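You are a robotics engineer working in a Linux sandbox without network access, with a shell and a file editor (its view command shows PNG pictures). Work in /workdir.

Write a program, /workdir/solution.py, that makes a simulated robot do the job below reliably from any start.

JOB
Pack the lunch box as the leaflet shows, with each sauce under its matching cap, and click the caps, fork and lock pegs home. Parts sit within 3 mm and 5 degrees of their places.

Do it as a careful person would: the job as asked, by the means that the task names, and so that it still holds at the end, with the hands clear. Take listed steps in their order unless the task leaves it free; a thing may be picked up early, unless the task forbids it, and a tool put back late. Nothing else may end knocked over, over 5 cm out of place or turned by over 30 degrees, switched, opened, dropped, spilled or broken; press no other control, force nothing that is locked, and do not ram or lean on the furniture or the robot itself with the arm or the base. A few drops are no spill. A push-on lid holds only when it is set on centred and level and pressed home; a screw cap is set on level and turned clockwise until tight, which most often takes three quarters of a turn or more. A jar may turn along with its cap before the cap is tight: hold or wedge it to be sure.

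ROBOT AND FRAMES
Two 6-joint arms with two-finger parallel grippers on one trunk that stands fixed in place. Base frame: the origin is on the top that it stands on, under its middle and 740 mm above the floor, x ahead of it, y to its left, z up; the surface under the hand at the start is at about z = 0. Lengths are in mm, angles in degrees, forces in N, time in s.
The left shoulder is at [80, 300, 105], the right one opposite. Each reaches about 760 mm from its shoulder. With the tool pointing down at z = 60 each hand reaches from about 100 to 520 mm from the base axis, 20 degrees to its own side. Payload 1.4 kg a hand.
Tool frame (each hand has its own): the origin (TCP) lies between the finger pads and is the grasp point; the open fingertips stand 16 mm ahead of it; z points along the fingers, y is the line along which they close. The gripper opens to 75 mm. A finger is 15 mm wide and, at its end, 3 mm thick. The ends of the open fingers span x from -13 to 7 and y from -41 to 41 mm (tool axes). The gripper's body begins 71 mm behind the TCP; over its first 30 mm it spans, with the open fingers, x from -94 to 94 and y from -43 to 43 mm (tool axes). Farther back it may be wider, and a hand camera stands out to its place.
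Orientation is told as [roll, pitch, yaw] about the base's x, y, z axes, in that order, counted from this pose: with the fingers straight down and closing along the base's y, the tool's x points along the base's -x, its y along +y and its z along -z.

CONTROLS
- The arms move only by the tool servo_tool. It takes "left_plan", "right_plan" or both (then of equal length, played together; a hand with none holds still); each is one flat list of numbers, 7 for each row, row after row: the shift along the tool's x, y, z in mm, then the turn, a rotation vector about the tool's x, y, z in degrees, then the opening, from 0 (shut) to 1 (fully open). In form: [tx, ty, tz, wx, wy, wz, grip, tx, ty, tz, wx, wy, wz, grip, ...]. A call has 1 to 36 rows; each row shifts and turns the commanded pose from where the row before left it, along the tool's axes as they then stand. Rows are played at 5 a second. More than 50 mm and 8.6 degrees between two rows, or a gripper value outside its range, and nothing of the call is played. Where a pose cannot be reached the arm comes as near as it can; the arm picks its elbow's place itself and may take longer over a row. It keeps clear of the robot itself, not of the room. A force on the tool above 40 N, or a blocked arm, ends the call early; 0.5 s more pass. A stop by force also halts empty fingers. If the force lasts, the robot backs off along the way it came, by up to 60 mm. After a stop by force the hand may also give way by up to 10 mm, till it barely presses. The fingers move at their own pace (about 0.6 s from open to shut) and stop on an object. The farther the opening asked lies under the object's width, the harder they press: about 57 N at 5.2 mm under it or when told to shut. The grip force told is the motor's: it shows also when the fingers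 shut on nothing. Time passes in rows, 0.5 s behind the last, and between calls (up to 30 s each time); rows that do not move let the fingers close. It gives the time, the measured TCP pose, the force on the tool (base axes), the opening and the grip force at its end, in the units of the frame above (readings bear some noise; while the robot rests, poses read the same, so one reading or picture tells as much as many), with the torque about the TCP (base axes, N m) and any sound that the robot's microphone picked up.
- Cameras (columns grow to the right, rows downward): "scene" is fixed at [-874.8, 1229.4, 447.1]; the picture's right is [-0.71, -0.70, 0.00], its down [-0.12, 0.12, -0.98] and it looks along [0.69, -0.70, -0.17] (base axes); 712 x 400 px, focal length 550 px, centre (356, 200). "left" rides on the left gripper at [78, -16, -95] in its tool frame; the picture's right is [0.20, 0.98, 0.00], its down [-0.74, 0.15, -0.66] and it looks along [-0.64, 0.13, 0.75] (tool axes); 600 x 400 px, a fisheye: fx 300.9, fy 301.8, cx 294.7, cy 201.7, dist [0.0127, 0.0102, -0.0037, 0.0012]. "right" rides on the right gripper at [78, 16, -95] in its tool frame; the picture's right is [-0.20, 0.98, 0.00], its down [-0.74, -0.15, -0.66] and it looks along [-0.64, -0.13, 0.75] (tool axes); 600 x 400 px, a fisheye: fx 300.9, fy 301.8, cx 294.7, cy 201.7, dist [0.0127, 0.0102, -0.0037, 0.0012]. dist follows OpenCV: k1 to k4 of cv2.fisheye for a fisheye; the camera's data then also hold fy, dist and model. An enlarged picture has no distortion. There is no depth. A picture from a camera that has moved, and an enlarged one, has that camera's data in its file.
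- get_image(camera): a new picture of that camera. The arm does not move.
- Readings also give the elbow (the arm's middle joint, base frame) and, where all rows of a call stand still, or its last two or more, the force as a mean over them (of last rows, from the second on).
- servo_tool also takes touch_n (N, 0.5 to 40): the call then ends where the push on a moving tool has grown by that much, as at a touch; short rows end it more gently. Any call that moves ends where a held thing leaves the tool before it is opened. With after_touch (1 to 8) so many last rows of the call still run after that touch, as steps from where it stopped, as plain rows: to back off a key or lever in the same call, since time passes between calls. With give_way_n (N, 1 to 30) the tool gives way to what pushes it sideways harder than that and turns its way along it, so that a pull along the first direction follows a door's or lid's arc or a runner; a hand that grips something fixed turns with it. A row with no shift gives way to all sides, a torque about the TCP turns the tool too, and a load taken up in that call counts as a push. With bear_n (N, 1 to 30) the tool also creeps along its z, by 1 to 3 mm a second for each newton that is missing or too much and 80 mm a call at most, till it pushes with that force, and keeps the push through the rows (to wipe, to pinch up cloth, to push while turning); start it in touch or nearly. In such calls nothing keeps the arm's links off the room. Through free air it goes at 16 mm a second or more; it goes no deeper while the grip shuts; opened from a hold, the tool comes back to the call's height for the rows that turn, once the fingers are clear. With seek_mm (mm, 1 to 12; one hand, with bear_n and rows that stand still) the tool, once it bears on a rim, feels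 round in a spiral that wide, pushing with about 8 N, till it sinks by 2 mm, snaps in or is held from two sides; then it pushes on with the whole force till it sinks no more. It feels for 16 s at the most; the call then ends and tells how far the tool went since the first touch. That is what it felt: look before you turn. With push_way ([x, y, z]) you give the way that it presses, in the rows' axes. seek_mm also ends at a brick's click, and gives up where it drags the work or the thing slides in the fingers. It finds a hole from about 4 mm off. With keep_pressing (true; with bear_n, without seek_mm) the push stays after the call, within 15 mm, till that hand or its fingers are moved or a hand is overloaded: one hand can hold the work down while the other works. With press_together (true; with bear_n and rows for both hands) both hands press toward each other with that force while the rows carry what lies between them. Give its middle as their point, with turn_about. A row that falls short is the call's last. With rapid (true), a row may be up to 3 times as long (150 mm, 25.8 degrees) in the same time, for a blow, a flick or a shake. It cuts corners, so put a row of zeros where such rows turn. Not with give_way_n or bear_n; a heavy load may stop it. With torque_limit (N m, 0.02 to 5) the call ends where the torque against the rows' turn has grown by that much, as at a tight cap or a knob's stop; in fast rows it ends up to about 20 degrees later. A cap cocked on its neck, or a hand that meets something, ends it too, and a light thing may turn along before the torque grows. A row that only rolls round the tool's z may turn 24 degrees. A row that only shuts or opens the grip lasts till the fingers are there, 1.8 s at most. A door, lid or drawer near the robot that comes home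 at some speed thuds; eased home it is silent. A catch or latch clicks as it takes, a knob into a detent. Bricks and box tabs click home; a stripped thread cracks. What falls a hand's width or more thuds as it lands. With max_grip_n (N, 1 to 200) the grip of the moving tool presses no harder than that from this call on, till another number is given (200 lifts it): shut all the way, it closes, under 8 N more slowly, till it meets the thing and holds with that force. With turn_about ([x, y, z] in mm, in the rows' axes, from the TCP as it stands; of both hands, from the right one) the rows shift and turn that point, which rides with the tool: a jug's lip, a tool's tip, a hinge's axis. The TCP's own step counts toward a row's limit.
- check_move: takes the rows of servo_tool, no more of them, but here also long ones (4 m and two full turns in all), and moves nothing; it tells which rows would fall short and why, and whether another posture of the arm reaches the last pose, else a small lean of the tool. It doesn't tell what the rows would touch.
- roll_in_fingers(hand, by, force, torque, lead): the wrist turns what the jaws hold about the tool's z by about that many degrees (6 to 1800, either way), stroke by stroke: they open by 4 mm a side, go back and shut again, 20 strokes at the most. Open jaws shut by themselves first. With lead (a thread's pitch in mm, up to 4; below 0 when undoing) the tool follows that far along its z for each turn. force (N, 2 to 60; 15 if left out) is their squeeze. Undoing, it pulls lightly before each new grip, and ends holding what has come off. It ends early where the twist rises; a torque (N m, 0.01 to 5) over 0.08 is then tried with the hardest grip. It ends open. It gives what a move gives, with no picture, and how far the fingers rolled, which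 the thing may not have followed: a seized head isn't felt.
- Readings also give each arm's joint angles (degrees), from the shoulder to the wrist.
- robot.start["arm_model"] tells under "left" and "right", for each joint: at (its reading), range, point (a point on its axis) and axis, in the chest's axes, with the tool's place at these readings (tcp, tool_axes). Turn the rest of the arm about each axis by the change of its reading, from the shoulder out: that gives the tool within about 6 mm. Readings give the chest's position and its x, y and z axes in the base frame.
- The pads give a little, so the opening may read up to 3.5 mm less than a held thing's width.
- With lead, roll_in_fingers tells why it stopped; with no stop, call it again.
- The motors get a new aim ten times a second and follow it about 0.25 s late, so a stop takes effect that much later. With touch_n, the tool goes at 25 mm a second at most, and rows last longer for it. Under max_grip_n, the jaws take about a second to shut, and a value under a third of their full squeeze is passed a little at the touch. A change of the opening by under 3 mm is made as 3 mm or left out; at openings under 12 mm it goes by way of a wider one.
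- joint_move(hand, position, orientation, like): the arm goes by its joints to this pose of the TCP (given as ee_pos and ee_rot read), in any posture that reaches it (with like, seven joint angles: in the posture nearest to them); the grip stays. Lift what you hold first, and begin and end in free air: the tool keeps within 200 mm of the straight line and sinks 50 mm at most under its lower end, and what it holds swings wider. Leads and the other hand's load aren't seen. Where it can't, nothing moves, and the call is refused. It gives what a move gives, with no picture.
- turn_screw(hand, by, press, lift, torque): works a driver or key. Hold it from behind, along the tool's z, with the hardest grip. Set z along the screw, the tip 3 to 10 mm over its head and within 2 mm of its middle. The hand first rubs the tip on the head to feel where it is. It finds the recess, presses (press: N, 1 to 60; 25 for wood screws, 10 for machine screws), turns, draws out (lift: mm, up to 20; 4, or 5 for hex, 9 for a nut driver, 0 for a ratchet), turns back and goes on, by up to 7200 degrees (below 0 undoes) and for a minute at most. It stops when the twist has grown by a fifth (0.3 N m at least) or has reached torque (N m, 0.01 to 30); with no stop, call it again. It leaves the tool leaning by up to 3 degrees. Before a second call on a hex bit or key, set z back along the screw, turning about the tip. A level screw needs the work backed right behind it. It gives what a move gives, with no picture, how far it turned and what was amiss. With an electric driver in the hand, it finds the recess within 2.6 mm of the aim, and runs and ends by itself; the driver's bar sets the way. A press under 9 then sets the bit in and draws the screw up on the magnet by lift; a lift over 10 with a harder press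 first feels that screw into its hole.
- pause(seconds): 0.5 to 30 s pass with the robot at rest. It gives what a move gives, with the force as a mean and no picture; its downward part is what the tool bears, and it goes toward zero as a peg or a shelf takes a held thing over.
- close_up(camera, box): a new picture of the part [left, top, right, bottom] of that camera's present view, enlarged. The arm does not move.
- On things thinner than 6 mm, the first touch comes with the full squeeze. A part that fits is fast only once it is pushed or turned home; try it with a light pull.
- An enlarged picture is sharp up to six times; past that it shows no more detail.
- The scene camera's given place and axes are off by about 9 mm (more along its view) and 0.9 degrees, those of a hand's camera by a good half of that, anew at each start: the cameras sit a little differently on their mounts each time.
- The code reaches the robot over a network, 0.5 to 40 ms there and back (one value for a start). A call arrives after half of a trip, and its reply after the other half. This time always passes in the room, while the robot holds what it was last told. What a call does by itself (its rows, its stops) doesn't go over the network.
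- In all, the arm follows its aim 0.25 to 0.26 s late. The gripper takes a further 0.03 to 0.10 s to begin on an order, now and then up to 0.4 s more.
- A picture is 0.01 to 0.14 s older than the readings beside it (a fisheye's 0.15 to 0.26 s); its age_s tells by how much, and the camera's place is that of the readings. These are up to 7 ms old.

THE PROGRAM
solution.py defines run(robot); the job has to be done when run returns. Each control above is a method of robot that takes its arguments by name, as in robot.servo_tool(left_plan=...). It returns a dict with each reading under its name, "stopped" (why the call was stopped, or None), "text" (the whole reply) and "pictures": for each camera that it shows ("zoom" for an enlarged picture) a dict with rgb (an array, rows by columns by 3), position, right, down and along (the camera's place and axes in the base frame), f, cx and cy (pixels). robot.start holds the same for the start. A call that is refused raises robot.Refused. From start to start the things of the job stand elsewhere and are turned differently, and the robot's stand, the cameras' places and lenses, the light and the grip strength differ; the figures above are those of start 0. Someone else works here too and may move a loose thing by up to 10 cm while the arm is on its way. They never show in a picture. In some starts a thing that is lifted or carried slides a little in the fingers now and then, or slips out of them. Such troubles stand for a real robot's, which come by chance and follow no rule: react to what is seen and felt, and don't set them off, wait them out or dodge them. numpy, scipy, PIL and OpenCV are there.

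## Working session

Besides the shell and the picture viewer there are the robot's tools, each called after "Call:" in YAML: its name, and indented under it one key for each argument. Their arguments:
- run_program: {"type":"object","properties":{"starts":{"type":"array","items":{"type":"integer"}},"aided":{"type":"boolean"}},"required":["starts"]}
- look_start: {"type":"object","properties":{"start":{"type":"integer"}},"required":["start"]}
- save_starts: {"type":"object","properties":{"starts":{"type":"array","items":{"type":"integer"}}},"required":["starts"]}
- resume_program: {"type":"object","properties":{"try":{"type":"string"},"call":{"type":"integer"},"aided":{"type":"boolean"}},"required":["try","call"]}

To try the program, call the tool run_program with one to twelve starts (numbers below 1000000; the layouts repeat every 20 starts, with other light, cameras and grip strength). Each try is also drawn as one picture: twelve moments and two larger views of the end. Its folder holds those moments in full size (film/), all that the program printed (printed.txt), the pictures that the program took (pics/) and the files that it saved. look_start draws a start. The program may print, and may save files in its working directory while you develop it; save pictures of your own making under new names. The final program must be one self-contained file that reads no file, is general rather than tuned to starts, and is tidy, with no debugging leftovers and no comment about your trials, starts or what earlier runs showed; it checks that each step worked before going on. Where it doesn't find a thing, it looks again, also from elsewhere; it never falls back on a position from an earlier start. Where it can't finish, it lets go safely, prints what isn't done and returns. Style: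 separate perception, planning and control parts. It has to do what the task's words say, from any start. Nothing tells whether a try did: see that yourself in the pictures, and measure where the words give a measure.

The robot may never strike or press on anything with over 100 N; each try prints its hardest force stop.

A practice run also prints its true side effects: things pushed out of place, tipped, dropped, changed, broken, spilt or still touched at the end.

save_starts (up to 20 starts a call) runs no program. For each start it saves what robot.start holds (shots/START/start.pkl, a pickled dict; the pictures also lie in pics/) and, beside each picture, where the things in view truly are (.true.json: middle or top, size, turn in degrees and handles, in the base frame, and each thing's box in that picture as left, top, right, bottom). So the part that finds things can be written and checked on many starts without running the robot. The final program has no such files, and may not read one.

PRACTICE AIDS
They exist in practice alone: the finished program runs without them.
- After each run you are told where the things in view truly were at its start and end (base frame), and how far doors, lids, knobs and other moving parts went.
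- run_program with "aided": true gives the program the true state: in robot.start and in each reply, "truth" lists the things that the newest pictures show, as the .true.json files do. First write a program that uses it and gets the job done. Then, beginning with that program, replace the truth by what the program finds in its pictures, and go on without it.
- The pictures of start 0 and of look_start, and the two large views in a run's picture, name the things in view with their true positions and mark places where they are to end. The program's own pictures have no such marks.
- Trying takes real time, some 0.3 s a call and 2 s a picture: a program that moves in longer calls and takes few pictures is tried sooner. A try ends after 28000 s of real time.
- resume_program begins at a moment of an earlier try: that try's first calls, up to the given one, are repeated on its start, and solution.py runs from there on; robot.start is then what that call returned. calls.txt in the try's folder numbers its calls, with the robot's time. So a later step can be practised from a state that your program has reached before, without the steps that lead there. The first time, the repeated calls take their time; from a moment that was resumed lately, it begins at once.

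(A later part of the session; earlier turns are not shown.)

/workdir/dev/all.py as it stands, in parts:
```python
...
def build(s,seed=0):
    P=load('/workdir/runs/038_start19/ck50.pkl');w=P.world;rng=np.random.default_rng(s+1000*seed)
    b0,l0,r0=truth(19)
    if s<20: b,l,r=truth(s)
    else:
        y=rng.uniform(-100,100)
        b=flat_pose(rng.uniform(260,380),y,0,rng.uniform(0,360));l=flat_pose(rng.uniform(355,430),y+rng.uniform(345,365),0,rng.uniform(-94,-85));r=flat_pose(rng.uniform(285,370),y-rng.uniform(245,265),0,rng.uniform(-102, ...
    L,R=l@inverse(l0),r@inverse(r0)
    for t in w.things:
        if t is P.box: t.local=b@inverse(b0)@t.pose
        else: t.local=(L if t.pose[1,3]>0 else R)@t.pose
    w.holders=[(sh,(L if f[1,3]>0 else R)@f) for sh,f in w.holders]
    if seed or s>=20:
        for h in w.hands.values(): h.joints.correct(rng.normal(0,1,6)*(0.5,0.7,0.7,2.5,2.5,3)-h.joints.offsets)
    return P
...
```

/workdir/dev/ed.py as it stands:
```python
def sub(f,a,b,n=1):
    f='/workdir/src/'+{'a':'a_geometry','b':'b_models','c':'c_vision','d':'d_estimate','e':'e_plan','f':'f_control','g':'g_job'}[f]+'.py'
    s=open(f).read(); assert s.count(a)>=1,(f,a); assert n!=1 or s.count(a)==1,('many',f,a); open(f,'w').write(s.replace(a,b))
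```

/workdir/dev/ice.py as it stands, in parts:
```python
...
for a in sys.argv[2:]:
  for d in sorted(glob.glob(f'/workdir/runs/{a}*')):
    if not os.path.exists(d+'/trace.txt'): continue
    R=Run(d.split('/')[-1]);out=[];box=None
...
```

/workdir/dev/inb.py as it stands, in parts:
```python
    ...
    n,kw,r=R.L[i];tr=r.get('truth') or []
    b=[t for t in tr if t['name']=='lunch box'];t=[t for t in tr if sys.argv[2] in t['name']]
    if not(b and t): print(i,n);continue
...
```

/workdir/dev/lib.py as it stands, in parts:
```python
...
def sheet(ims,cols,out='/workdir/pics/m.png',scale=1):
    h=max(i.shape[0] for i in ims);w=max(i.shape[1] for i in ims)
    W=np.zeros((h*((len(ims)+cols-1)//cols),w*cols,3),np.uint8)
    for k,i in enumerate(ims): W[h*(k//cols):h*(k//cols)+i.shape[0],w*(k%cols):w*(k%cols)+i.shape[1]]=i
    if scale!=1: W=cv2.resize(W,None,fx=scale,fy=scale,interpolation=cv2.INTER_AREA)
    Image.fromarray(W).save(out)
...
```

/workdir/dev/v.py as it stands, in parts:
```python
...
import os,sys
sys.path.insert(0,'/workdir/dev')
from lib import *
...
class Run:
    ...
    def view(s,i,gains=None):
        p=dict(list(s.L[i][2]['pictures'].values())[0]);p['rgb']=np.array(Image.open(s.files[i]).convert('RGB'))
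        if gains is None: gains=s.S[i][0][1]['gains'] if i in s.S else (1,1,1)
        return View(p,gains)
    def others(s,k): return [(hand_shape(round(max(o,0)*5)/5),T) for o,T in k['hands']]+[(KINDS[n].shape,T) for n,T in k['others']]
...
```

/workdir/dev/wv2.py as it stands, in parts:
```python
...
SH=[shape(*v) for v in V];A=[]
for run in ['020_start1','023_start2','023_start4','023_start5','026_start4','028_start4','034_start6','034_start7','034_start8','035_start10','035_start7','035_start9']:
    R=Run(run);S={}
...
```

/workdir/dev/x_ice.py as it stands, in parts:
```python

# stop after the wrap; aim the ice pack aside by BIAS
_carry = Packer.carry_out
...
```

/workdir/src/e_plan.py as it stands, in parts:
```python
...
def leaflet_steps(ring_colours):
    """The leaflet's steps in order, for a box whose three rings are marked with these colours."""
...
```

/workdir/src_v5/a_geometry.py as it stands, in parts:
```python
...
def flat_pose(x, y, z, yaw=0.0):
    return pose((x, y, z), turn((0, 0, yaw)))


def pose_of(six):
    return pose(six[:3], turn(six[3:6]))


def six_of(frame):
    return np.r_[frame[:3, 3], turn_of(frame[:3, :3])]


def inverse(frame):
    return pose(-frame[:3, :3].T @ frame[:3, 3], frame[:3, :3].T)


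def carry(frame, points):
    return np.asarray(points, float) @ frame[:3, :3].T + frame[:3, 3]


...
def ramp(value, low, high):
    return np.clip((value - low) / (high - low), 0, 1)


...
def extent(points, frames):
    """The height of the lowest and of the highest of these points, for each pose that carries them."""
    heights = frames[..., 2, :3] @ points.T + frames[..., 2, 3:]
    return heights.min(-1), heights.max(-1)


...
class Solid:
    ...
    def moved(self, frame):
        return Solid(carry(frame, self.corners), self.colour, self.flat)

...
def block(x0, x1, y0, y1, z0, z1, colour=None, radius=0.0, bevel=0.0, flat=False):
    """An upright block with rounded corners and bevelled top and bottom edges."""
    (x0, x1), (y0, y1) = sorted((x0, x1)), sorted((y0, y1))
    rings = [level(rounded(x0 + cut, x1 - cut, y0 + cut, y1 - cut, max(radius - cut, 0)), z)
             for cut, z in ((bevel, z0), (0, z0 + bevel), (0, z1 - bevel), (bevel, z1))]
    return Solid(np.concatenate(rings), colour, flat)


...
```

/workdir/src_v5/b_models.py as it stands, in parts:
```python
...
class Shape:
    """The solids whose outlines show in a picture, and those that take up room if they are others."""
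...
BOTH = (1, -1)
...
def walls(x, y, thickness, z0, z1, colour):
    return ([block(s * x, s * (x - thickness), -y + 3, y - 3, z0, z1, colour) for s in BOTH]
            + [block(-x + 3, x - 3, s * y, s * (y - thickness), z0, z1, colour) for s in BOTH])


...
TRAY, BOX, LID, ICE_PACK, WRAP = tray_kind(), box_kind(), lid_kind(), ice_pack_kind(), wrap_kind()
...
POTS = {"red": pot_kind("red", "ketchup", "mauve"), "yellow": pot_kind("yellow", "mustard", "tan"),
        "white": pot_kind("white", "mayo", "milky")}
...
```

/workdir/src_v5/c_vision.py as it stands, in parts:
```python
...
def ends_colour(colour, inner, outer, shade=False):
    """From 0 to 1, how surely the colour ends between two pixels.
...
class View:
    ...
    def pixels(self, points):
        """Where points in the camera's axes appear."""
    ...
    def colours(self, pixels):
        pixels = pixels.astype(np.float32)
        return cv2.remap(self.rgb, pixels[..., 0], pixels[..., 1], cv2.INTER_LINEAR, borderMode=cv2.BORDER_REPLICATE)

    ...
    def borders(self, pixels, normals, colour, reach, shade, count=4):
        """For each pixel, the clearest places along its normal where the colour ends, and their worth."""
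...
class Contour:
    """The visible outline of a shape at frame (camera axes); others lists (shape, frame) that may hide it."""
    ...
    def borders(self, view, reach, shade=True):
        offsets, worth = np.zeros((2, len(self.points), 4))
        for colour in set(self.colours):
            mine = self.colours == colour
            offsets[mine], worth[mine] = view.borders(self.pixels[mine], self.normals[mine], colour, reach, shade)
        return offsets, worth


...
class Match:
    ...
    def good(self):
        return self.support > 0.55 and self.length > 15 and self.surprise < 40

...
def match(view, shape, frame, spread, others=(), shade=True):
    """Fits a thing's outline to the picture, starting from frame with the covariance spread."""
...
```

View /workdir/pics/m.png

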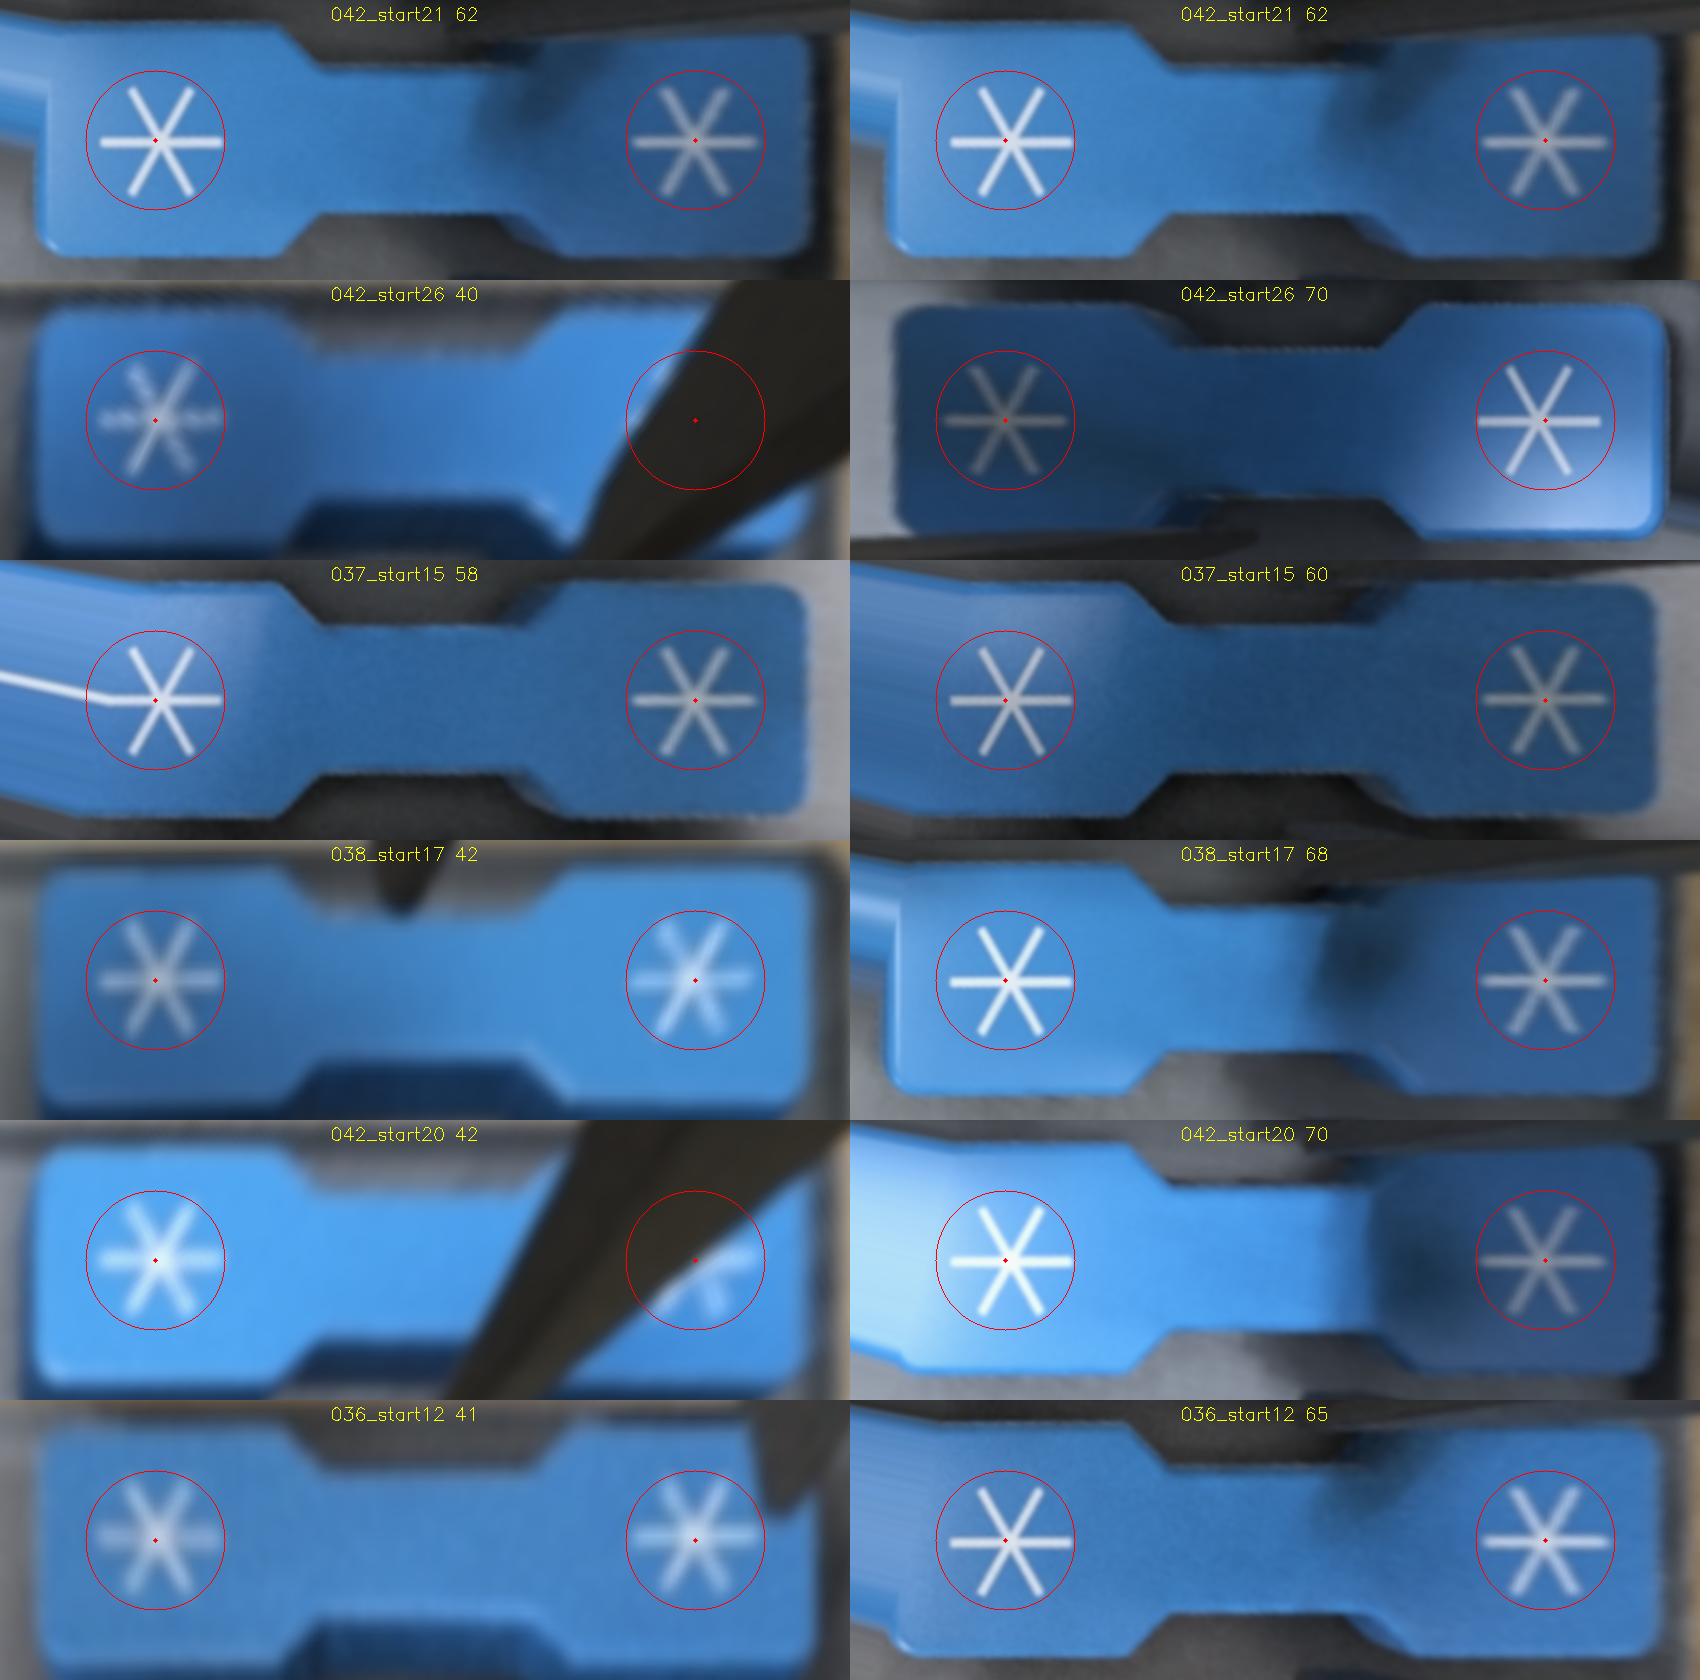

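```bash
cd /workdir; cat > /tmp/e.py <<'E'
import sys;sys.path.insert(0,'/workdir/dev')
from ed import sub
sub('b','''    shape = Shape(lobes + [block(-23, 23, -14.5, 14.5, 0, 16, "blue", 0, 1.5)], mark=("blue", 12))
''','''    stroke = block(3.5, 11.5, -0.05, 0.05, 15.95, 16, "stroke", flat=True)
    stars = [stroke.moved(flat_pose(53.7 * s, 0, 0, yaw)) for s in BOTH for yaw in range(0, 360, 60)]
    shape = Shape(lobes + [block(-23, 23, -14.5, 14.5, 0, 16, "blue", 0, 1.5)] + stars, mark=("blue", 12))
''')
sub('c','''ANY_COLOUR = ("metal", "clear", "rim")''','''ANY_COLOUR = ("metal", "clear", "rim", "stroke")''')
sub('c','''FAINT = ("clear", "rim", "glare")''','''FAINT = ("clear", "rim", "glare", "stroke")''')
sub('c','''        """For each pixel, the clearest places along its normal where the colour ends, and their worth."""''',
'''        """For each pixel, the clearest places along its normal where the colour ends, and their worth.

        Of a thin white stroke, the middle is found.
        """''')
sub('c','''        worth = ends_colour(colour, inner, outer, shade) * ramp(contrast, 1.0, 5)
''','''        worth = ends_colour(colour, inner, outer, shade) * ramp(contrast, 1.0, 5)
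        if colour == "stroke":
            before, at, after = rgb[:, :-12, 0], rgb[:, 6:-6, 0], rgb[:, 12:, 0]
            slope = contrast = (at - (before + after) / 2).clip(0)
            worth = ramp(at - np.maximum(before, after), 3, 12)
''')
E
python3 /tmp/e.py
cat > /tmp/rib2.py <<'E'
import sys;sys.path.insert(0,'/workdir/dev')
from v import *
seat=leaflet_steps(list(POTS))[0].seat
def top(T): return extent(ICE_PACK.shape.corners,T)[1]-16
for a in sys.argv[1:]:
  for d in sorted(glob.glob(f'/workdir/runs/{a}*')):
    if not os.path.exists(d+'/trace.txt'): continue
    R=Run(d.split('/')[-1]);n0=0;cur=None;last=-99
    for i in sorted(R.S):
        ks=[k for n,k in R.S[i] if n=='ice pack' and k['found'] and not k['held']]
        tr=R.L[i][2].get('truth') or []
        if not ks or not [1 for n,T in ks[0]['others'] if n=='lunch box']: continue
        k=ks[0]
        bx=[T for n,T in k['others'] if n=='lunch box'][0]
        if np.linalg.norm((inverse(bx)@k['frame'])[:3,3]-seat[:3,3])>15: continue
        if i-last>2: cur=np.eye(4);P=np.diag(np.square((3,2,4,6,3,2.)));print()
        last=i
        v=R.view(i);s='';oth=R.others(k)
        for fr,dbt in ((np.eye(4),np.eye(6)),(np.eye(4),np.diag(np.square((3,2,4,6,3,2.)))),(cur,P+np.diag(np.square((.4,.4,.4,.15,.15,.15))))):
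            m=match(v,ICE_PACK.shape,bx@seat@fr,dbt,oth)
            T=fr@pose_of(m.change);e=six_of(T)
            s+=f" ({e[0]:4.1f} {e[1]:4.1f} {e[2]:4.1f}|{e[3]:4.1f} {e[4]:4.1f}) {top(T):4.1f} {m.support:.2f} |"
        cur,P=T,m.spread+np.diag(np.square((.4,.4,.4,.15,.15,.15)))
        t=[t for t in tr if 'ice' in t['name']]
        print(d.split('/')[-1][1:].replace('_start','/'),i,s,t and (t[0]['centre'][2],t[0].get('tilt')))
E
OMP_NUM_THREADS=1 python3 /tmp/rib2.py 034 035 036 037 038 041 042 043 044 045 | grep .
```

```text
34/6 89  ( 0.2 -0.3  1.1| 0.4 -1.7)  3.5 0.64 | ( 0.7 -0.1  2.3| 1.4 -2.5)  6.0 0.68 | ( 0.8 -0.2  2.5| 1.1 -2.6)  6.3 0.68 | (12.0, 0)
34/7 94  ( 0.0 -0.4  0.4| 0.2 -1.1)  2.0 0.47 | ( 2.7 -0.5  7.0|-0.3 -5.7) 14.5 0.58 | ( 2.7 -0.5  7.0|-0.1 -5.7) 14.4 0.59 | (12.0, 0)
34/7 96  (-0.4 -0.8  0.5|-0.2 -0.6)  1.3 0.78 | (-0.3 -0.8  0.6|-0.3 -0.6)  1.5 0.79 | ( 2.1  0.0  4.7| 1.5 -2.9)  9.1 0.63 | (12.0, 0)
34/7 98  ( 0.2 -0.5  0.7| 0.4 -0.7)  1.8 0.66 | ( 0.4 -0.5  0.9| 0.5 -0.9)  2.2 0.66 | ( 2.6 -0.2  3.6| 0.4 -2.2)  6.6 0.60 | (12.0, 0)
34/7 138  ( 0.9 -0.5 -1.4|-0.9  0.4) -0.6 0.81 | ( 0.2 -0.3 -2.5|-0.7  0.8) -1.2 0.80 | ( 0.2 -0.3 -2.4|-0.7  0.8) -1.2 0.81 | (12.0, 0)
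34/7 140  (-1.2 -0.4 -1.7|-0.3 -0.4) -1.1 0.76 | (-1.3 -0.4 -1.8|-0.3 -0.3) -1.4 0.75 | (-1.3 -0.4 -1.9|-0.4 -0.2) -1.5 0.77 | (12.0, 0)
34/7 156  (-0.2  2.3 -0.5|-0.2  0.2) -0.2 0.64 | (-0.2  2.4 -0.6|-0.0  0.2) -0.3 0.65 | (-0.3  2.4 -0.6| 0.0  0.2) -0.4 0.65 | (12.0, 0)
34/7 158  ( 0.0  0.0  0.0| 0.0  0.0)  0.0 0.00 | ( 0.0  0.0  0.0| 0.0  0.0)  0.0 0.00 | (-0.3  2.4 -0.6| 0.0  0.2) -0.4 0.00 | (12.0, 0)
34/7 172  ( 0.7  0.6 -0.7| 1.2 -0.2) -0.1 0.14 | (-2.1  4.0  5.8| 3.7 -6.5) 15.4 0.17 | ( 0.3  1.2 -1.8| 4.4  0.4)  0.4 0.20 | (12.0, 0)
34/7 222  ( 0.9  1.9 -0.7| 0.8 -0.6)  0.4 0.85 | ( 1.8  1.8 -2.0| 0.5 -1.0) -0.5 0.84 | ( 1.7  1.8 -1.9| 0.5 -1.0) -0.5 0.85 | (12.0, 0)
34/7 224  ( 2.0  1.8 -1.2|-0.2 -0.0) -1.1 0.74 | ( 0.9  2.5  0.4| 1.5  0.8)  2.0 0.82 | ( 2.3  1.8 -1.5|-0.1 -0.2) -1.2 0.76 | (12.0, 0)
34/7 241  ( 1.0 -0.8  0.8| 0.1  0.2)  1.1 0.10 | ( 3.7 -2.5  1.7| 6.0  0.5)  4.7 0.16 | ( 0.2 -2.5 -0.1| 4.2  0.0)  1.6 0.16 | (12.0, 0)
34/7 287  (-0.2 -0.8  0.2|-0.1 -0.7)  1.2 0.78 | (-0.0 -0.7  0.6| 0.2 -1.0)  2.0 0.75 | (-0.0 -0.7  0.6| 0.1 -1.0)  1.9 0.75 | (12.0, 0)
34/7 289  ( 0.1 -0.9  0.7| 0.7 -1.0)  2.3 0.82 | ( 0.1 -0.8  0.8| 0.8 -1.1)  2.5 0.81 | ( 0.1 -0.9  0.8| 0.6 -1.0)  2.3 0.80 | (12.0, 0)
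34/8 87  (-1.0 -0.1 -0.1| 0.6 -0.9)  1.2 0.69 | ( 0.1  0.6  2.5| 2.4 -2.3)  6.4 0.75 | (-0.0  0.6  2.4| 2.4 -2.2)  6.1 0.73 | (12.0, 0)
34/8 89  (-1.4 -1.1 -1.6| 1.0 -0.4) -0.6 0.91 | (-1.4 -1.2 -1.8| 1.1 -0.3) -1.0 0.95 | (-1.3 -0.6 -0.7| 1.7 -1.2)  1.4 0.93 | (12.0, 0)
34/8 91  (-0.8 -0.5 -0.9| 0.5 -0.3) -0.4 0.92 | (-0.8 -0.5 -0.9| 0.5 -0.3) -0.4 0.92 | (-0.7 -0.2 -0.6| 1.2 -0.8)  0.8 0.88 | (12.0, 0)
34/8 99  (-1.1 -0.7 -1.3| 0.8 -0.4) -0.5 0.94 | (-1.1 -0.6 -1.3| 1.0 -0.3) -0.5 0.93 | (-1.1 -0.7 -1.3| 0.9 -0.3) -0.6 0.94 | (12.0, 0)
35/10 131  (-3.5 -0.1  0.7|-0.8  1.6)  3.1 0.74 | (-3.9 -0.2  1.6|-0.7  2.2)  4.8 0.75 | (-3.9 -0.2  1.7|-0.7  2.3)  4.9 0.76 | (16.0, 3)
35/10 133  (-4.9 -1.0  1.7| 0.1  2.0)  4.4 0.93 | (-4.9 -1.0  1.8| 0.1  2.3)  4.9 0.91 | (-4.9 -1.0  1.9|-0.3  2.6)  5.4 0.91 | (16.0, 3)
35/10 135  (-5.2 -0.1  3.1| 0.4  1.2)  4.8 0.62 | (-4.3  0.6  6.1| 1.2 -0.9)  7.6 0.69 | (-5.6 -0.5  1.9|-0.1  2.3)  5.0 0.55 | (16.0, 3)
35/10 138  (-2.1  0.3 -0.1|-2.7  1.5)  2.9 0.80 | (-2.2  0.1  0.2|-3.4  1.7)  3.6 0.77 | (-2.2  0.1  0.2|-3.4  1.7)  3.6 0.75 | (16.0, 3)
35/10 140  (-3.6  0.5  3.0|-0.5  2.9)  7.0 0.76 | (-4.7  0.9  5.0| 1.1  3.9) 10.6 0.82 | (-3.6  0.1  3.2|-2.0  3.0)  7.7 0.74 | (16.0, 3)
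35/10 260  ( 0.1 -0.5  0.3| 1.0  0.8)  1.7 0.71 | (-0.0 -0.3  0.7| 1.8  1.0)  2.6 0.74 | ( 0.0 -0.3  0.6| 1.8  1.0)  2.6 0.75 | (12.0, 0)
35/7 101  ( 0.1 -0.2 -0.0|-0.3 -0.9)  1.2 0.86 | ( 0.2 -0.2  0.3|-0.2 -1.1)  1.7 0.82 | ( 0.2 -0.2  0.3|-0.3 -1.0)  1.7 0.84 | (12.0, 0)
35/7 103  (-0.0 -0.3 -2.0|-2.4 -0.2) -0.8 0.77 | (-0.2 -0.3 -2.5|-3.5  0.1) -1.1 0.79 | ( 0.0 -0.4 -1.6|-2.2 -0.6)  0.1 0.75 | (12.0, 0)
35/9 99  (-1.9  0.3  5.8| 6.0  2.3) 11.0 0.68 | (-1.6  1.0  6.9| 9.7  1.6) 12.4 0.88 | (-1.6  1.1  7.0| 9.8  1.6) 12.4 0.90 | (19.0, 9)
35/9 101  (-2.1  1.1  5.0| 5.0  2.8) 10.3 0.71 | (-1.7  1.1  6.3| 7.3  2.0) 11.4 0.79 | (-1.6  1.3  6.5| 8.9  1.9) 12.1 0.75 | (19.0, 9)
35/9 103  (-1.0  0.9  4.2| 4.4  0.6)  6.6 0.44 | (-1.1  1.3  5.2| 7.9  1.9) 10.4 0.56 | (-1.1  1.3  5.5| 8.6  2.1) 11.2 0.59 | (19.0, 9)
35/9 105  (-2.5  0.1  5.0| 3.8  2.7)  9.9 0.73 | (-2.2  1.1  6.0| 8.5  2.4) 12.0 0.84 | (-2.1  1.2  6.1| 8.6  2.3) 12.0 0.84 | (19.0, 9)
35/9 107  (-2.3  0.3  5.6| 5.5  2.6) 10.9 0.75 | (-2.1  0.7  6.1| 7.7  2.4) 11.9 0.77 | (-2.0  0.9  6.3| 8.3  2.3) 12.2 0.77 | (19.0, 9)
35/9 135  (-0.7 -1.0  0.1|-0.6 -1.1)  1.7 0.85 | (-0.7 -1.1  0.2|-1.0 -1.1)  2.0 0.83 | (-0.7 -1.1  0.2|-1.0 -1.1)  2.1 0.83 | (12.0, 0)
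36/11 110  (-1.0 -0.7 -0.1|-0.1 -0.7)  0.8 0.73 | (-1.2 -0.8 -0.4|-0.3 -0.5)  0.4 0.77 | (-1.2 -0.7 -0.5|-0.2 -0.5)  0.3 0.76 | (12.0, 0)
36/12 136  (-0.8 -0.7 -1.3| 0.8 -0.4) -0.6 0.67 | (-1.0 -0.6 -1.9| 1.3 -0.0) -1.4 0.68 | (-1.0 -0.6 -2.1| 1.2  0.1) -1.5 0.68 | (12.0, 0)
36/13 100  ( 0.6 -0.5 -1.7|-0.4 -0.0) -1.5 0.62 | ( 1.2 -0.3 -3.2|-0.6 -0.9) -1.8 0.65 | ( 1.1 -0.4 -2.9|-0.8 -0.8) -1.7 0.65 | (12.0, 0)
37/14 139  (-1.2 -0.6 -0.5|-0.2 -0.7)  0.5 0.61 | (-0.3  0.0  2.1| 1.4 -2.7)  6.1 0.59 | (-0.4 -0.0  1.9| 1.3 -2.5)  5.7 0.60 | (12.0, 0)
37/15 102  ( 0.1 -0.1  1.4|-0.7 -2.3)  4.7 0.62 | ( 0.5 -0.3  2.6|-1.6 -3.1)  7.2 0.62 | ( 0.5 -0.3  2.6|-1.5 -3.2)  7.3 0.61 | (12.0, 0)
37/16 90  ( 1.0  1.6  0.9| 5.5 -0.8)  4.0 0.81 | ( 1.0  2.2  0.9| 8.0 -0.9)  4.9 0.83 | ( 1.0  2.2  0.9| 7.9 -0.8)  4.9 0.81 | (16.0, 9)
37/16 92  (-0.3  2.1  2.0| 4.5 -0.3)  4.1 0.83 | (-0.3  2.4  2.2| 6.8 -0.6)  5.5 0.88 | (-0.2  2.5  2.2| 7.4 -0.5)  5.5 0.88 | (16.0, 9)
37/16 94  (-1.1  1.4  1.7| 6.9 -0.0)  4.3 0.82 | (-1.2  1.7  1.5| 9.3  0.1)  5.0 0.87 | (-1.0  1.7  2.2| 8.5 -0.3)  5.6 0.87 | (16.0, 9)
37/16 96  (-0.5  2.3  1.6| 8.1 -0.0)  4.6 0.90 | (-0.4  2.7  2.0|10.4 -0.2)  6.0 0.92 | (-0.4  2.5  2.1| 9.3 -0.3)  5.8 0.91 | (16.0, 9)
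37/16 98  (-0.4  1.9  2.4| 8.3 -0.4)  5.9 0.86 | (-0.3  2.1  2.6|10.3 -0.7)  7.2 0.84 | (-0.3  2.1  2.5| 9.7 -0.6)  6.7 0.84 | (16.0, 9)
37/16 107  (-1.2  1.2  1.4| 7.0  0.3)  4.3 0.89 | (-1.1  1.7  2.0| 9.1 -0.1)  5.3 0.89 | (-1.1  1.7  2.0| 9.1 -0.1)  5.3 0.90 | (15.0, 9)
37/16 109  (-0.3  2.2  1.9| 4.8 -0.3)  4.1 0.87 | (-0.3  2.5  2.1| 7.0 -0.4)  5.1 0.90 | (-0.3  2.7  2.1| 8.4 -0.2)  5.4 0.91 | (15.0, 9)
37/16 111  ( 1.2  1.1 -0.1| 4.3 -1.3)  3.0 0.64 | ( 0.5  2.4  2.1|10.0  0.2)  5.9 0.80 | ( 0.5  2.3  2.0| 9.0  0.0)  5.3 0.82 | (15.0, 9)
37/16 113  ( 0.6  1.5  0.2| 3.5 -1.2)  2.9 0.73 | ( 0.3  2.4  0.9| 7.5 -0.7)  4.5 0.79 | (-0.1  2.7  1.9| 8.8 -0.1)  5.2 0.78 | (15.0, 9)
37/16 115  ( 0.1  0.6  2.0| 4.3  0.5)  4.2 0.73 | ( 0.1  1.3  2.2| 7.3  0.2)  5.1 0.75 | ( 0.2  1.7  2.3| 8.7  0.1)  5.5 0.78 | (15.0, 9)
37/16 124  ( 1.6  1.0 -0.3| 4.6 -1.6)  3.5 0.67 | ( 0.6  2.4  2.3| 9.9 -0.0)  5.9 0.83 | ( 0.6  2.4  2.4| 9.9  0.0)  6.0 0.83 | (16.0, 9)
37/16 126  (-0.4  2.1  2.1| 4.7 -0.4)  4.4 0.85 | (-0.3  2.4  2.3| 6.9 -0.6)  5.6 0.89 | (-0.3  2.7  2.3| 8.8 -0.2)  5.7 0.87 | (16.0, 9)
37/16 128  (-1.4  1.0  0.5| 6.6  0.7)  3.8 0.84 | (-1.1  1.7  1.5| 9.3  0.1)  4.9 0.88 | (-1.0  1.8  2.1| 9.0 -0.2)  5.6 0.88 | (16.0, 9)
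37/16 130  (-0.9  1.5  1.3| 4.5 -0.2)  3.2 0.75 | (-0.5  2.5  2.5| 9.1 -0.7)  6.6 0.81 | (-0.6  2.5  2.2| 9.0 -0.4)  5.9 0.83 | (16.0, 9)
37/16 132  (-1.3  1.5  2.0| 6.3 -0.2)  4.5 0.77 | (-0.9  2.3  3.0| 9.9 -0.7)  7.4 0.88 | (-1.0  2.2  2.8| 9.4 -0.6)  6.9 0.90 | (16.0, 9)
37/16 162  ( 0.3  0.4  0.4| 0.5 -1.3)  2.3 0.69 | ( 0.7  0.6  1.3| 1.2 -1.8)  4.1 0.74 | ( 0.7  0.6  1.4| 1.2 -1.8)  4.2 0.75 | (12.0, 0)
38/17 108  (-1.3 -0.5 -0.3|-0.1 -0.6)  0.6 0.83 | (-1.4 -0.6 -0.5|-0.3 -0.5)  0.2 0.83 | (-1.4 -0.5 -0.5|-0.2 -0.5)  0.2 0.82 | (12.0, 0)
38/18 105  (-0.7 -0.7 -0.6|-0.5 -0.5)  0.2 0.58 | ( 0.4 -0.3  2.2| 0.5 -2.3)  5.4 0.66 | ( 0.4 -0.3  2.1| 0.6 -2.3)  5.4 0.66 | (12.0, 0)
38/19 108  (-0.3 -0.6 -0.6| 0.2 -0.4)  0.0 0.59 | ( 1.5  0.3  3.1| 2.2 -2.7)  7.4 0.61 | ( 1.5  0.2  3.0| 2.2 -2.6)  7.2 0.61 | (12.0, 0)
41/19 108  ( 0.2 -1.2 -1.3|-1.8 -0.0) -0.6 0.77 | ( 0.6 -1.2 -2.2|-2.6 -0.5) -0.6 0.76 | ( 0.6 -1.2 -2.2|-2.6 -0.5) -0.6 0.74 | (12.0, 0)
41/3 99  (-0.3 -0.6 -0.8| 0.1 -0.2) -0.5 0.84 | (-0.4 -0.7 -1.2| 0.1 -0.1) -1.0 0.85 | (-0.4 -0.7 -1.2| 0.1 -0.0) -1.2 0.87 | (12.0, 0)
42/20 103  (-0.0 -0.1  1.5| 1.0 -2.0)  4.5 0.51 | ( 0.7  0.1  3.5| 1.9 -3.3)  8.4 0.51 | ( 0.7  0.1  3.5| 1.8 -3.2)  8.4 0.50 | (12.0, 0)
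42/21 90  (-0.5 -0.7 -1.1| 0.5 -0.4) -0.3 0.59 | ( 0.8  0.2  2.4| 2.6 -2.5)  6.6 0.51 | ( 1.3  0.3  3.7| 2.6 -3.1)  8.6 0.53 | (12.0, 0)
42/21 92  (-0.2 -0.0 -1.3|-0.2 -0.5) -0.6 0.79 | (-0.2  0.1 -1.4|-0.2 -0.4) -0.9 0.79 | (-0.1 -0.4 -0.6| 0.0 -1.1)  0.9 0.78 | (12.0, 0)
42/22 102  ( 0.1 -0.2 -1.0|-0.2  0.1) -0.8 0.78 | ( 0.3 -0.2 -1.5|-0.4 -0.1) -1.1 0.76 | ( 0.3 -0.2 -1.5|-0.4 -0.1) -1.2 0.76 | (12.0, 0)
42/24 183  ( 0.2 -0.7 -0.2| 0.5 -0.7)  0.9 0.53 | ( 0.7 -0.5  0.8| 1.2 -1.2)  2.9 0.56 | ( 0.8 -0.4  1.1| 1.3 -1.4)  3.3 0.55 | (12.0, 0)
42/25 97  (-1.3 -0.6 -1.2| 0.4 -0.4) -0.5 0.65 | (-1.6 -0.6 -1.9| 0.6  0.0) -1.6 0.67 | (-1.6 -0.6 -1.8| 0.5 -0.0) -1.6 0.66 | (12.0, 0)
42/26 102  ( 1.1 -0.9  2.3|-0.2 -2.7)  5.9 0.68 | ( 2.4 -0.6  5.1| 0.4 -4.2) 10.8 0.74 | ( 2.4 -0.6  5.1| 0.1 -4.2) 10.7 0.75 | (16.0, 3)
42/26 104  ( 1.3 -0.2  0.5|-1.6 -2.2)  3.9 0.75 | ( 1.8 -1.3  2.9|-3.4 -4.2)  9.5 0.81 | ( 1.9 -1.2  3.2|-2.0 -4.1)  9.2 0.77 | (16.0, 3)
42/26 106  ( 1.6 -1.6  1.4|-0.1 -2.3)  4.5 0.87 | ( 1.6 -1.5  1.8|-0.1 -2.8)  5.5 0.86 | ( 1.6 -1.5  2.1|-1.1 -3.2)  6.6 0.88 | (16.0, 3)
43/26 66  (-0.9 -0.9  0.4|-0.5 -1.1)  2.0 0.73 | (-0.8 -1.2  0.5|-1.7 -1.3)  2.8 0.74 | (-0.8 -1.1  0.6|-1.5 -1.3)  2.8 0.71 | (12.0, 0)
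44/26 52  (-1.0  0.7  3.0| 5.6 -0.6)  5.8 0.63 | (-0.7  1.4  3.7| 9.3 -1.0)  8.3 0.77 | (-0.7  1.4  3.8| 9.4 -1.1)  8.4 0.79 | (16.0, 9)
44/26 54  (-1.1  0.4  1.2| 2.5 -0.2)  2.3 0.34 | (-0.2  0.6  4.4| 6.7 -2.4)  9.7 0.44 | (-0.8  1.7  2.7| 9.1 -0.9)  7.0 0.49 | (16.0, 9)
44/26 56  (-0.8 -0.3  1.5| 5.9 -0.3)  4.1 0.69 | (-0.8  0.3  1.9| 8.5 -0.6)  5.7 0.71 | (-0.8  0.5  2.1| 9.0 -0.6)  6.1 0.71 | (16.0, 9)
45/26 54  (-4.8 -1.0  3.0|-0.6  1.9)  5.7 0.77 | (-3.4 -0.5  6.0| 0.5  0.2)  6.4 0.77 | (-3.3 -0.4  6.2| 0.8  0.0)  6.6 0.78 | (16.0, 3)
45/26 56  (-4.8 -0.5  1.3|-2.4  2.4)  5.3 0.78 | (-4.9 -0.7  1.0|-3.7  2.8)  5.9 0.79 | (-3.7 -1.1  4.6|-0.8  0.4)  5.5 0.65 | (16.0, 3)
45/26 58  (-4.4 -1.4  1.8| 0.1  2.0)  4.5 0.87 | (-4.5 -1.4  1.7|-0.1  2.4)  4.9 0.87 | (-4.3 -1.1  2.5|-0.4  1.6)  4.7 0.87 | (16.0, 3)
45/26 62  (-1.7  0.1 -0.7|-0.7  2.2)  2.4 0.84 | (-2.1 -0.0 -0.1|-1.0  2.5)  3.5 0.81 | (-2.0 -0.0 -0.2|-1.1  2.4)  3.4 0.84 | (16.0, 3)
45/26 64  (-2.9 -1.3  1.5|-0.5  2.5)  4.9 0.83 | (-3.1 -1.4  1.8|-0.8  2.6)  5.5 0.83 | (-3.1 -1.4  1.7|-1.0  2.7)  5.5 0.78 | (16.0, 3)
45/26 164  ( 2.0 -0.8 -1.8|-0.3 -0.2) -1.4 0.83 | ( 2.7 -0.8 -2.9|-0.6 -0.7) -1.8 0.82 | ( 2.6 -0.8 -2.8|-0.6 -0.6) -1.8 0.82 | (12.0, 0)
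```

```bash
cd /workdir; cat > /tmp/st2.py <<'E'
import sys;sys.path.insert(0,'/workdir/dev')
from v import *
ims=[];seat=leaflet_steps(list(POTS))[0].seat
xs,ys=np.meshgrid(np.arange(-90,90,0.2),np.arange(-32,32,0.2))
for run,i in [('042_start20',103),('037_start15',102),('034_start7',94),('042_start21',90),('038_start19',108),('037_start14',139),('042_start22',102),('038_start17',108)]:
    R=Run(run);k=[k for n,k in R.S[i] if n=='ice pack'][0]
    bx=[T for n,T in k['others'] if n=='lunch box'][0];v=R.view(i);fr=bx@seat
    px=v.pixels(carry(fr,np.stack([xs,ys,0*xs+16],-1)))
    im=(v.colours(px)*1.3).clip(0,255).astype(np.uint8).copy()
    c=Contour(v,ICE_PACK.shape,fr,R.others(k));eye=inverse(fr)[:3,3]
    o,w=c.borders(v,4)
    t=(16-eye[2])/(c.points[:,2]-eye[2]);P=eye+(c.points-eye)*t[:,None]
    for p,n,oo,ww in zip(P,c.normals,o,w):
        J=np.array([(v.pixels(carry(fr,p+d))-v.pixels(carry(fr,p))) for d in ((1,0,0),(0,1,0))]).T
        cv2.circle(im,(int((p[0]+90)*5),int((p[1]+32)*5)),1,(255,255,0),-1)
        for a,b in zip(oo,ww):
            if b>.15:
                q=p[:2]+np.linalg.solve(J,n*a);cv2.circle(im,(int((q[0]+90)*5),int((q[1]+32)*5)),1+int(b>.5),(255,0,0),-1)
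    cv2.putText(im,f'{run} {i} eye {eye.round()}',(200,20),0,.6,(255,255,0),1);ims.append(im)
sheet(ims,2)
E
OMP_NUM_THREADS=1 python3 /tmp/st2.py
```

```text
(no output)
```

View /workdir/pics/m.png

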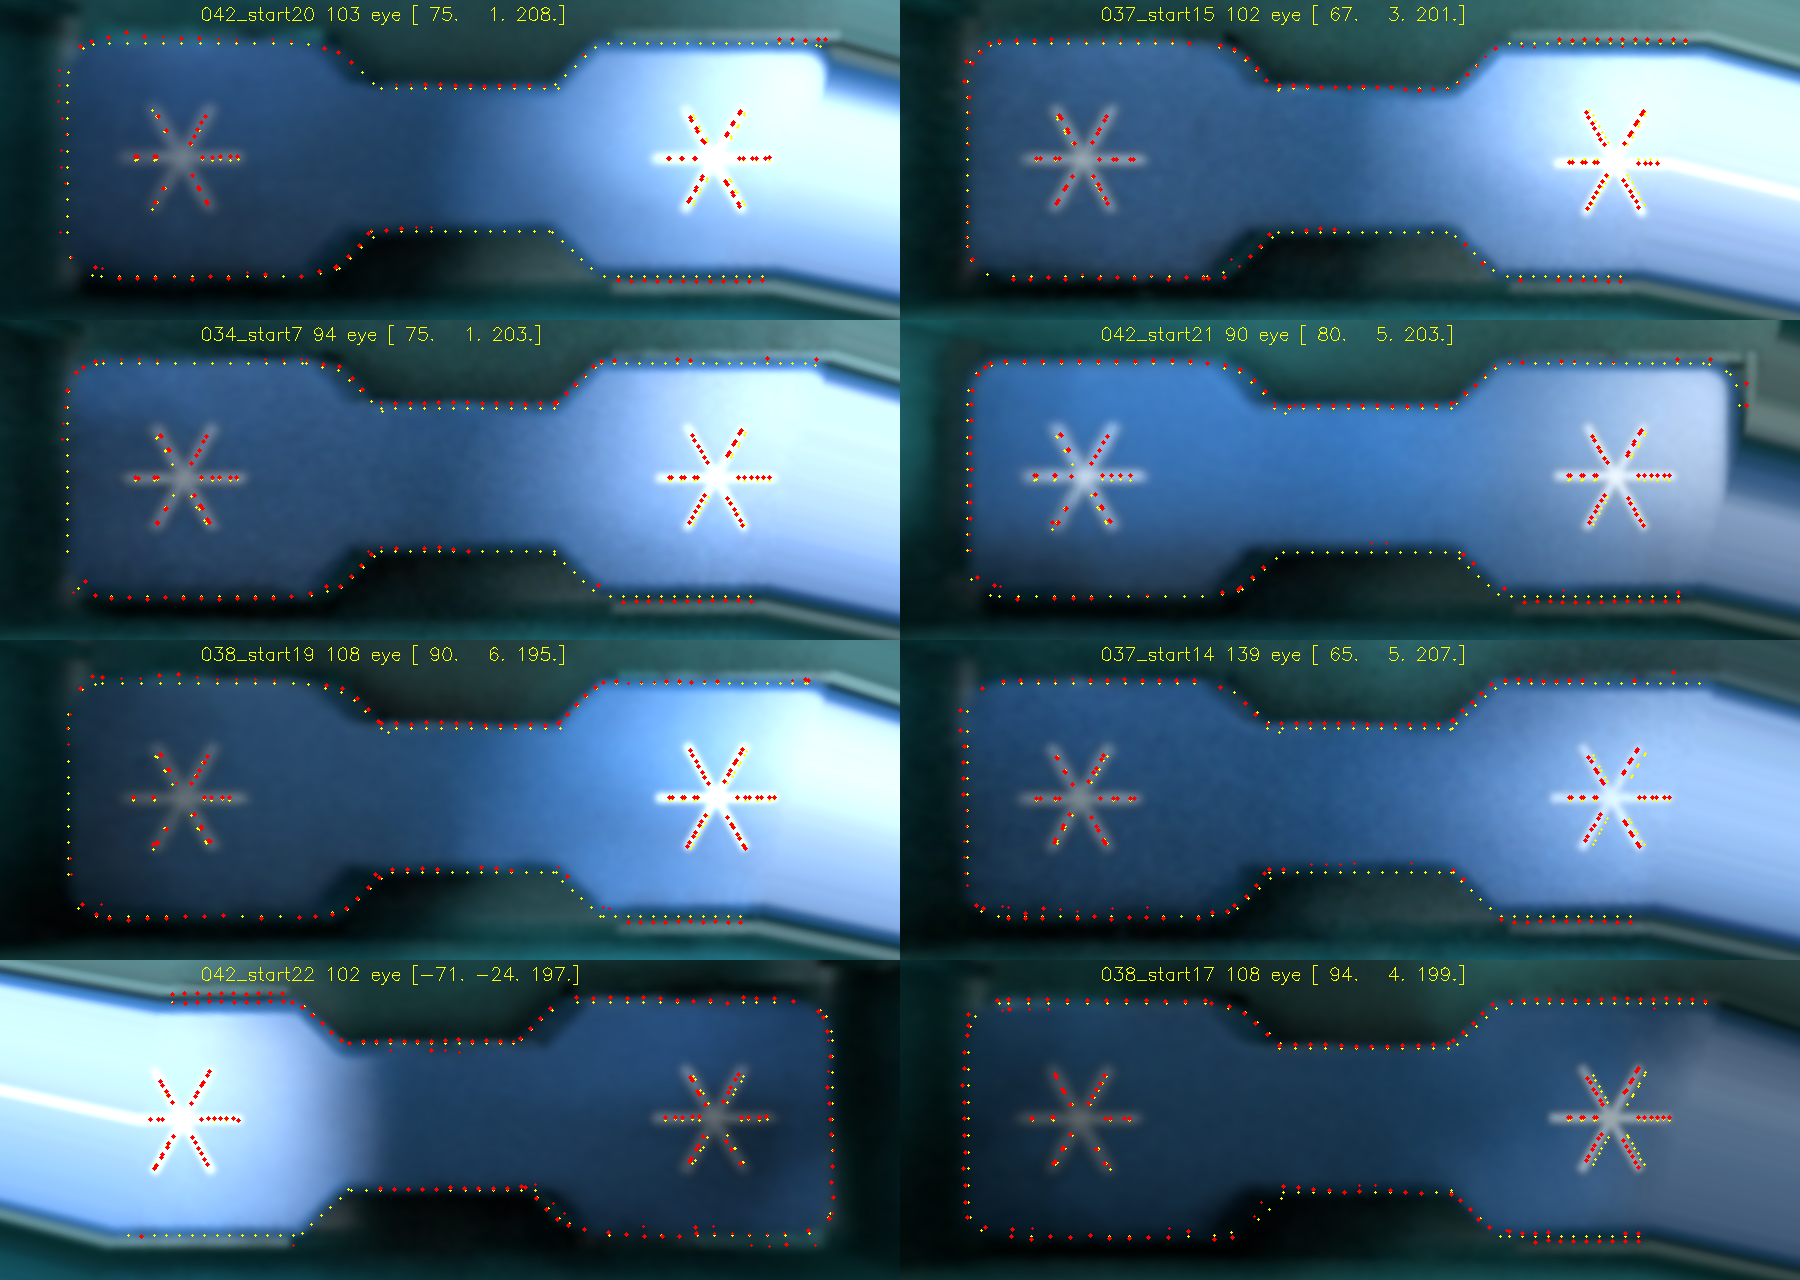

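```bash
cd /workdir; cat > /tmp/e.py <<'E'
import sys;sys.path.insert(0,'/workdir/dev')
from ed import sub
sub('b','''    shell = walls(95, 75, 3, 4.7, 66, "teal")''','''    pocket = [block(s * 30, s * 81, y, y + 3, 4, 12, "blue") for s in BOTH for y in (15.5, 65.5)]  # it mirrors the pack
    shell = walls(95, 75, 3, 4.7, 66, "teal")''')
sub('b','''Shape(looks, shell + ears + ribs, mark''','''Shape(looks, shell + ears + ribs + pocket, mark''')
E
python3 /tmp/e.py
cat > /tmp/rib4.py <<'E'
import sys;sys.path.insert(0,'/workdir/dev')
from v import *
seat=leaflet_steps(list(POTS))[0].seat
def top(T): return extent(ICE_PACK.shape.corners,T)[1]-16
data=[]
for a in '034 035 036 037 038 041 042 043 044 045'.split():
  for d in sorted(glob.glob(f'/workdir/runs/{a}*')):
    if not os.path.exists(d+'/trace.txt'): continue
    R=Run(d.split('/')[-1]);last=-99
    for i in sorted(R.S):
        ks=[k for n,k in R.S[i] if n=='ice pack' and k['found'] and not k['held']]
        tr=R.L[i][2].get('truth') or []
        if not ks or not [1 for n,T in ks[0]['others'] if n=='lunch box']: continue
        k=ks[0];bx=[T for n,T in k['others'] if n=='lunch box'][0]
        if np.linalg.norm((inverse(bx)@k['frame'])[:3,3]-seat[:3,3])>15: continue
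        t=[t for t in tr if 'ice' in t['name']]
        if not t or ('034_start7' in d and i>100): continue
        data.append((d.split('/')[-1][1:].replace('_start','/'),i,i-last>2,R.view(i),bx,R.others(k),(t[0]['centre'][2],t[0].get('tilt'))));last=i
stroke = block(3.5, 11.5, -0.05, 0.05, 15.95, 16, "stroke", flat=True)
for sx in map(float,sys.argv[1:]):
    stars = [stroke.moved(flat_pose(sx * s, 0, 0, yaw)) for s in BOTH for yaw in range(0, 360, 60)]
    shp=Shape(ICE_PACK.shape.bulk+stars);E=[];tops={True:[],False:[]}
    for nm,i,first,v,bx,oth,t in data:
        m=match(v,shp,bx@seat,np.diag(np.square((3,2,4,6,3,2.))),oth);T=pose_of(m.change)
        sg=np.sign(inverse(bx@seat)[0,3])
        if m.good(): tops[t[0]==12].append(top(T))
        if t[0]==12 and m.good(): E.append(np.r_[m.change*(sg,1,1,1,sg,1),m.support])
    print(sx,'mean',np.mean(E,0).round(2),'sd',np.std(E,0).round(2),len(E));print(np.sort(tops[True]).round(1));print(np.sort(tops[False]).round(1))
E
OMP_NUM_THREADS=1 python3 /tmp/rib4.py 53 53.3 53.7
```

```text
53.0 mean [ 0.31 -0.5   1.25  0.02 -0.69 -0.03  0.78] sd [0.86 0.41 1.87 1.15 1.12 0.14 0.1 ] 31
[-0.5 -0.3 -0.1  0.   0.3  0.4  0.5  0.6  0.7  0.8  0.8  1.2  1.3  1.4  1.7  2.   2.1  2.3  2.3  2.6  2.6  2.8  3.2  3.8  4.6  5.7  6.7  7.1  7.2  7.6 13.6]
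[ 4.6  5.3  5.5  5.6  6.   6.2  6.3  6.3  6.4  6.5  6.5  6.6  6.7  6.7  6.7  6.7  6.9  7.2  7.6  8.   8.   8.2  8.2  8.5  8.6  9.   9.2  9.9 10.7 11.4 12.4 12.7 13.3 13.5 13.8]
53.3 mean [-0.08 -0.55  0.42 -0.09 -0.63 -0.04  0.79] sd [0.93 0.41 1.99 1.04 1.22 0.13 0.1 ] 30
[-1.1 -0.9 -0.8 -0.8 -0.7 -0.6 -0.5 -0.4 -0.2 -0.2 -0.2 -0.1 -0.1 -0.   0.4  0.9  1.3  1.5  1.6  2.1  2.1  2.8  2.8  2.8  4.3  5.5  6.3  6.6  6.9 14.3]
[ 3.4  4.2  5.2  5.4  5.5  5.6  5.7  5.8  5.8  5.9  5.9  6.   6.1  6.1  6.2  6.3  6.4  6.5  6.8  6.9  7.1  7.1  7.2  7.3  7.4  8.1  8.1  8.3 10.9 11.1 11.2 12.2 12.8 12.9 13.2]
53.7 mean [-0.57 -0.59 -0.58 -0.22 -0.63 -0.03  0.78] sd [1.01 0.43 2.21 1.07 1.41 0.15 0.1 ] 30
[-2.2 -1.9 -1.8 -1.8 -1.5 -1.4 -1.3 -1.3 -1.2 -1.2 -1.1 -0.9 -0.7 -0.6 -0.5 -0.4  0.7  0.8  0.9  1.4  1.6  1.8  2.1  2.5  3.2  4.1  5.3  6.   7.9 14.6]
[ 2.4  3.1  4.2  4.4  4.9  4.9  4.9  5.   5.   5.   5.2  5.2  5.3  5.4  5.5  5.6  5.7  5.7  5.9  6.   6.4  6.4  6.6  6.6  6.7  7.1  7.2  7.9  8.7 10.6 10.9 11.4 12.  12.  12.4]
```

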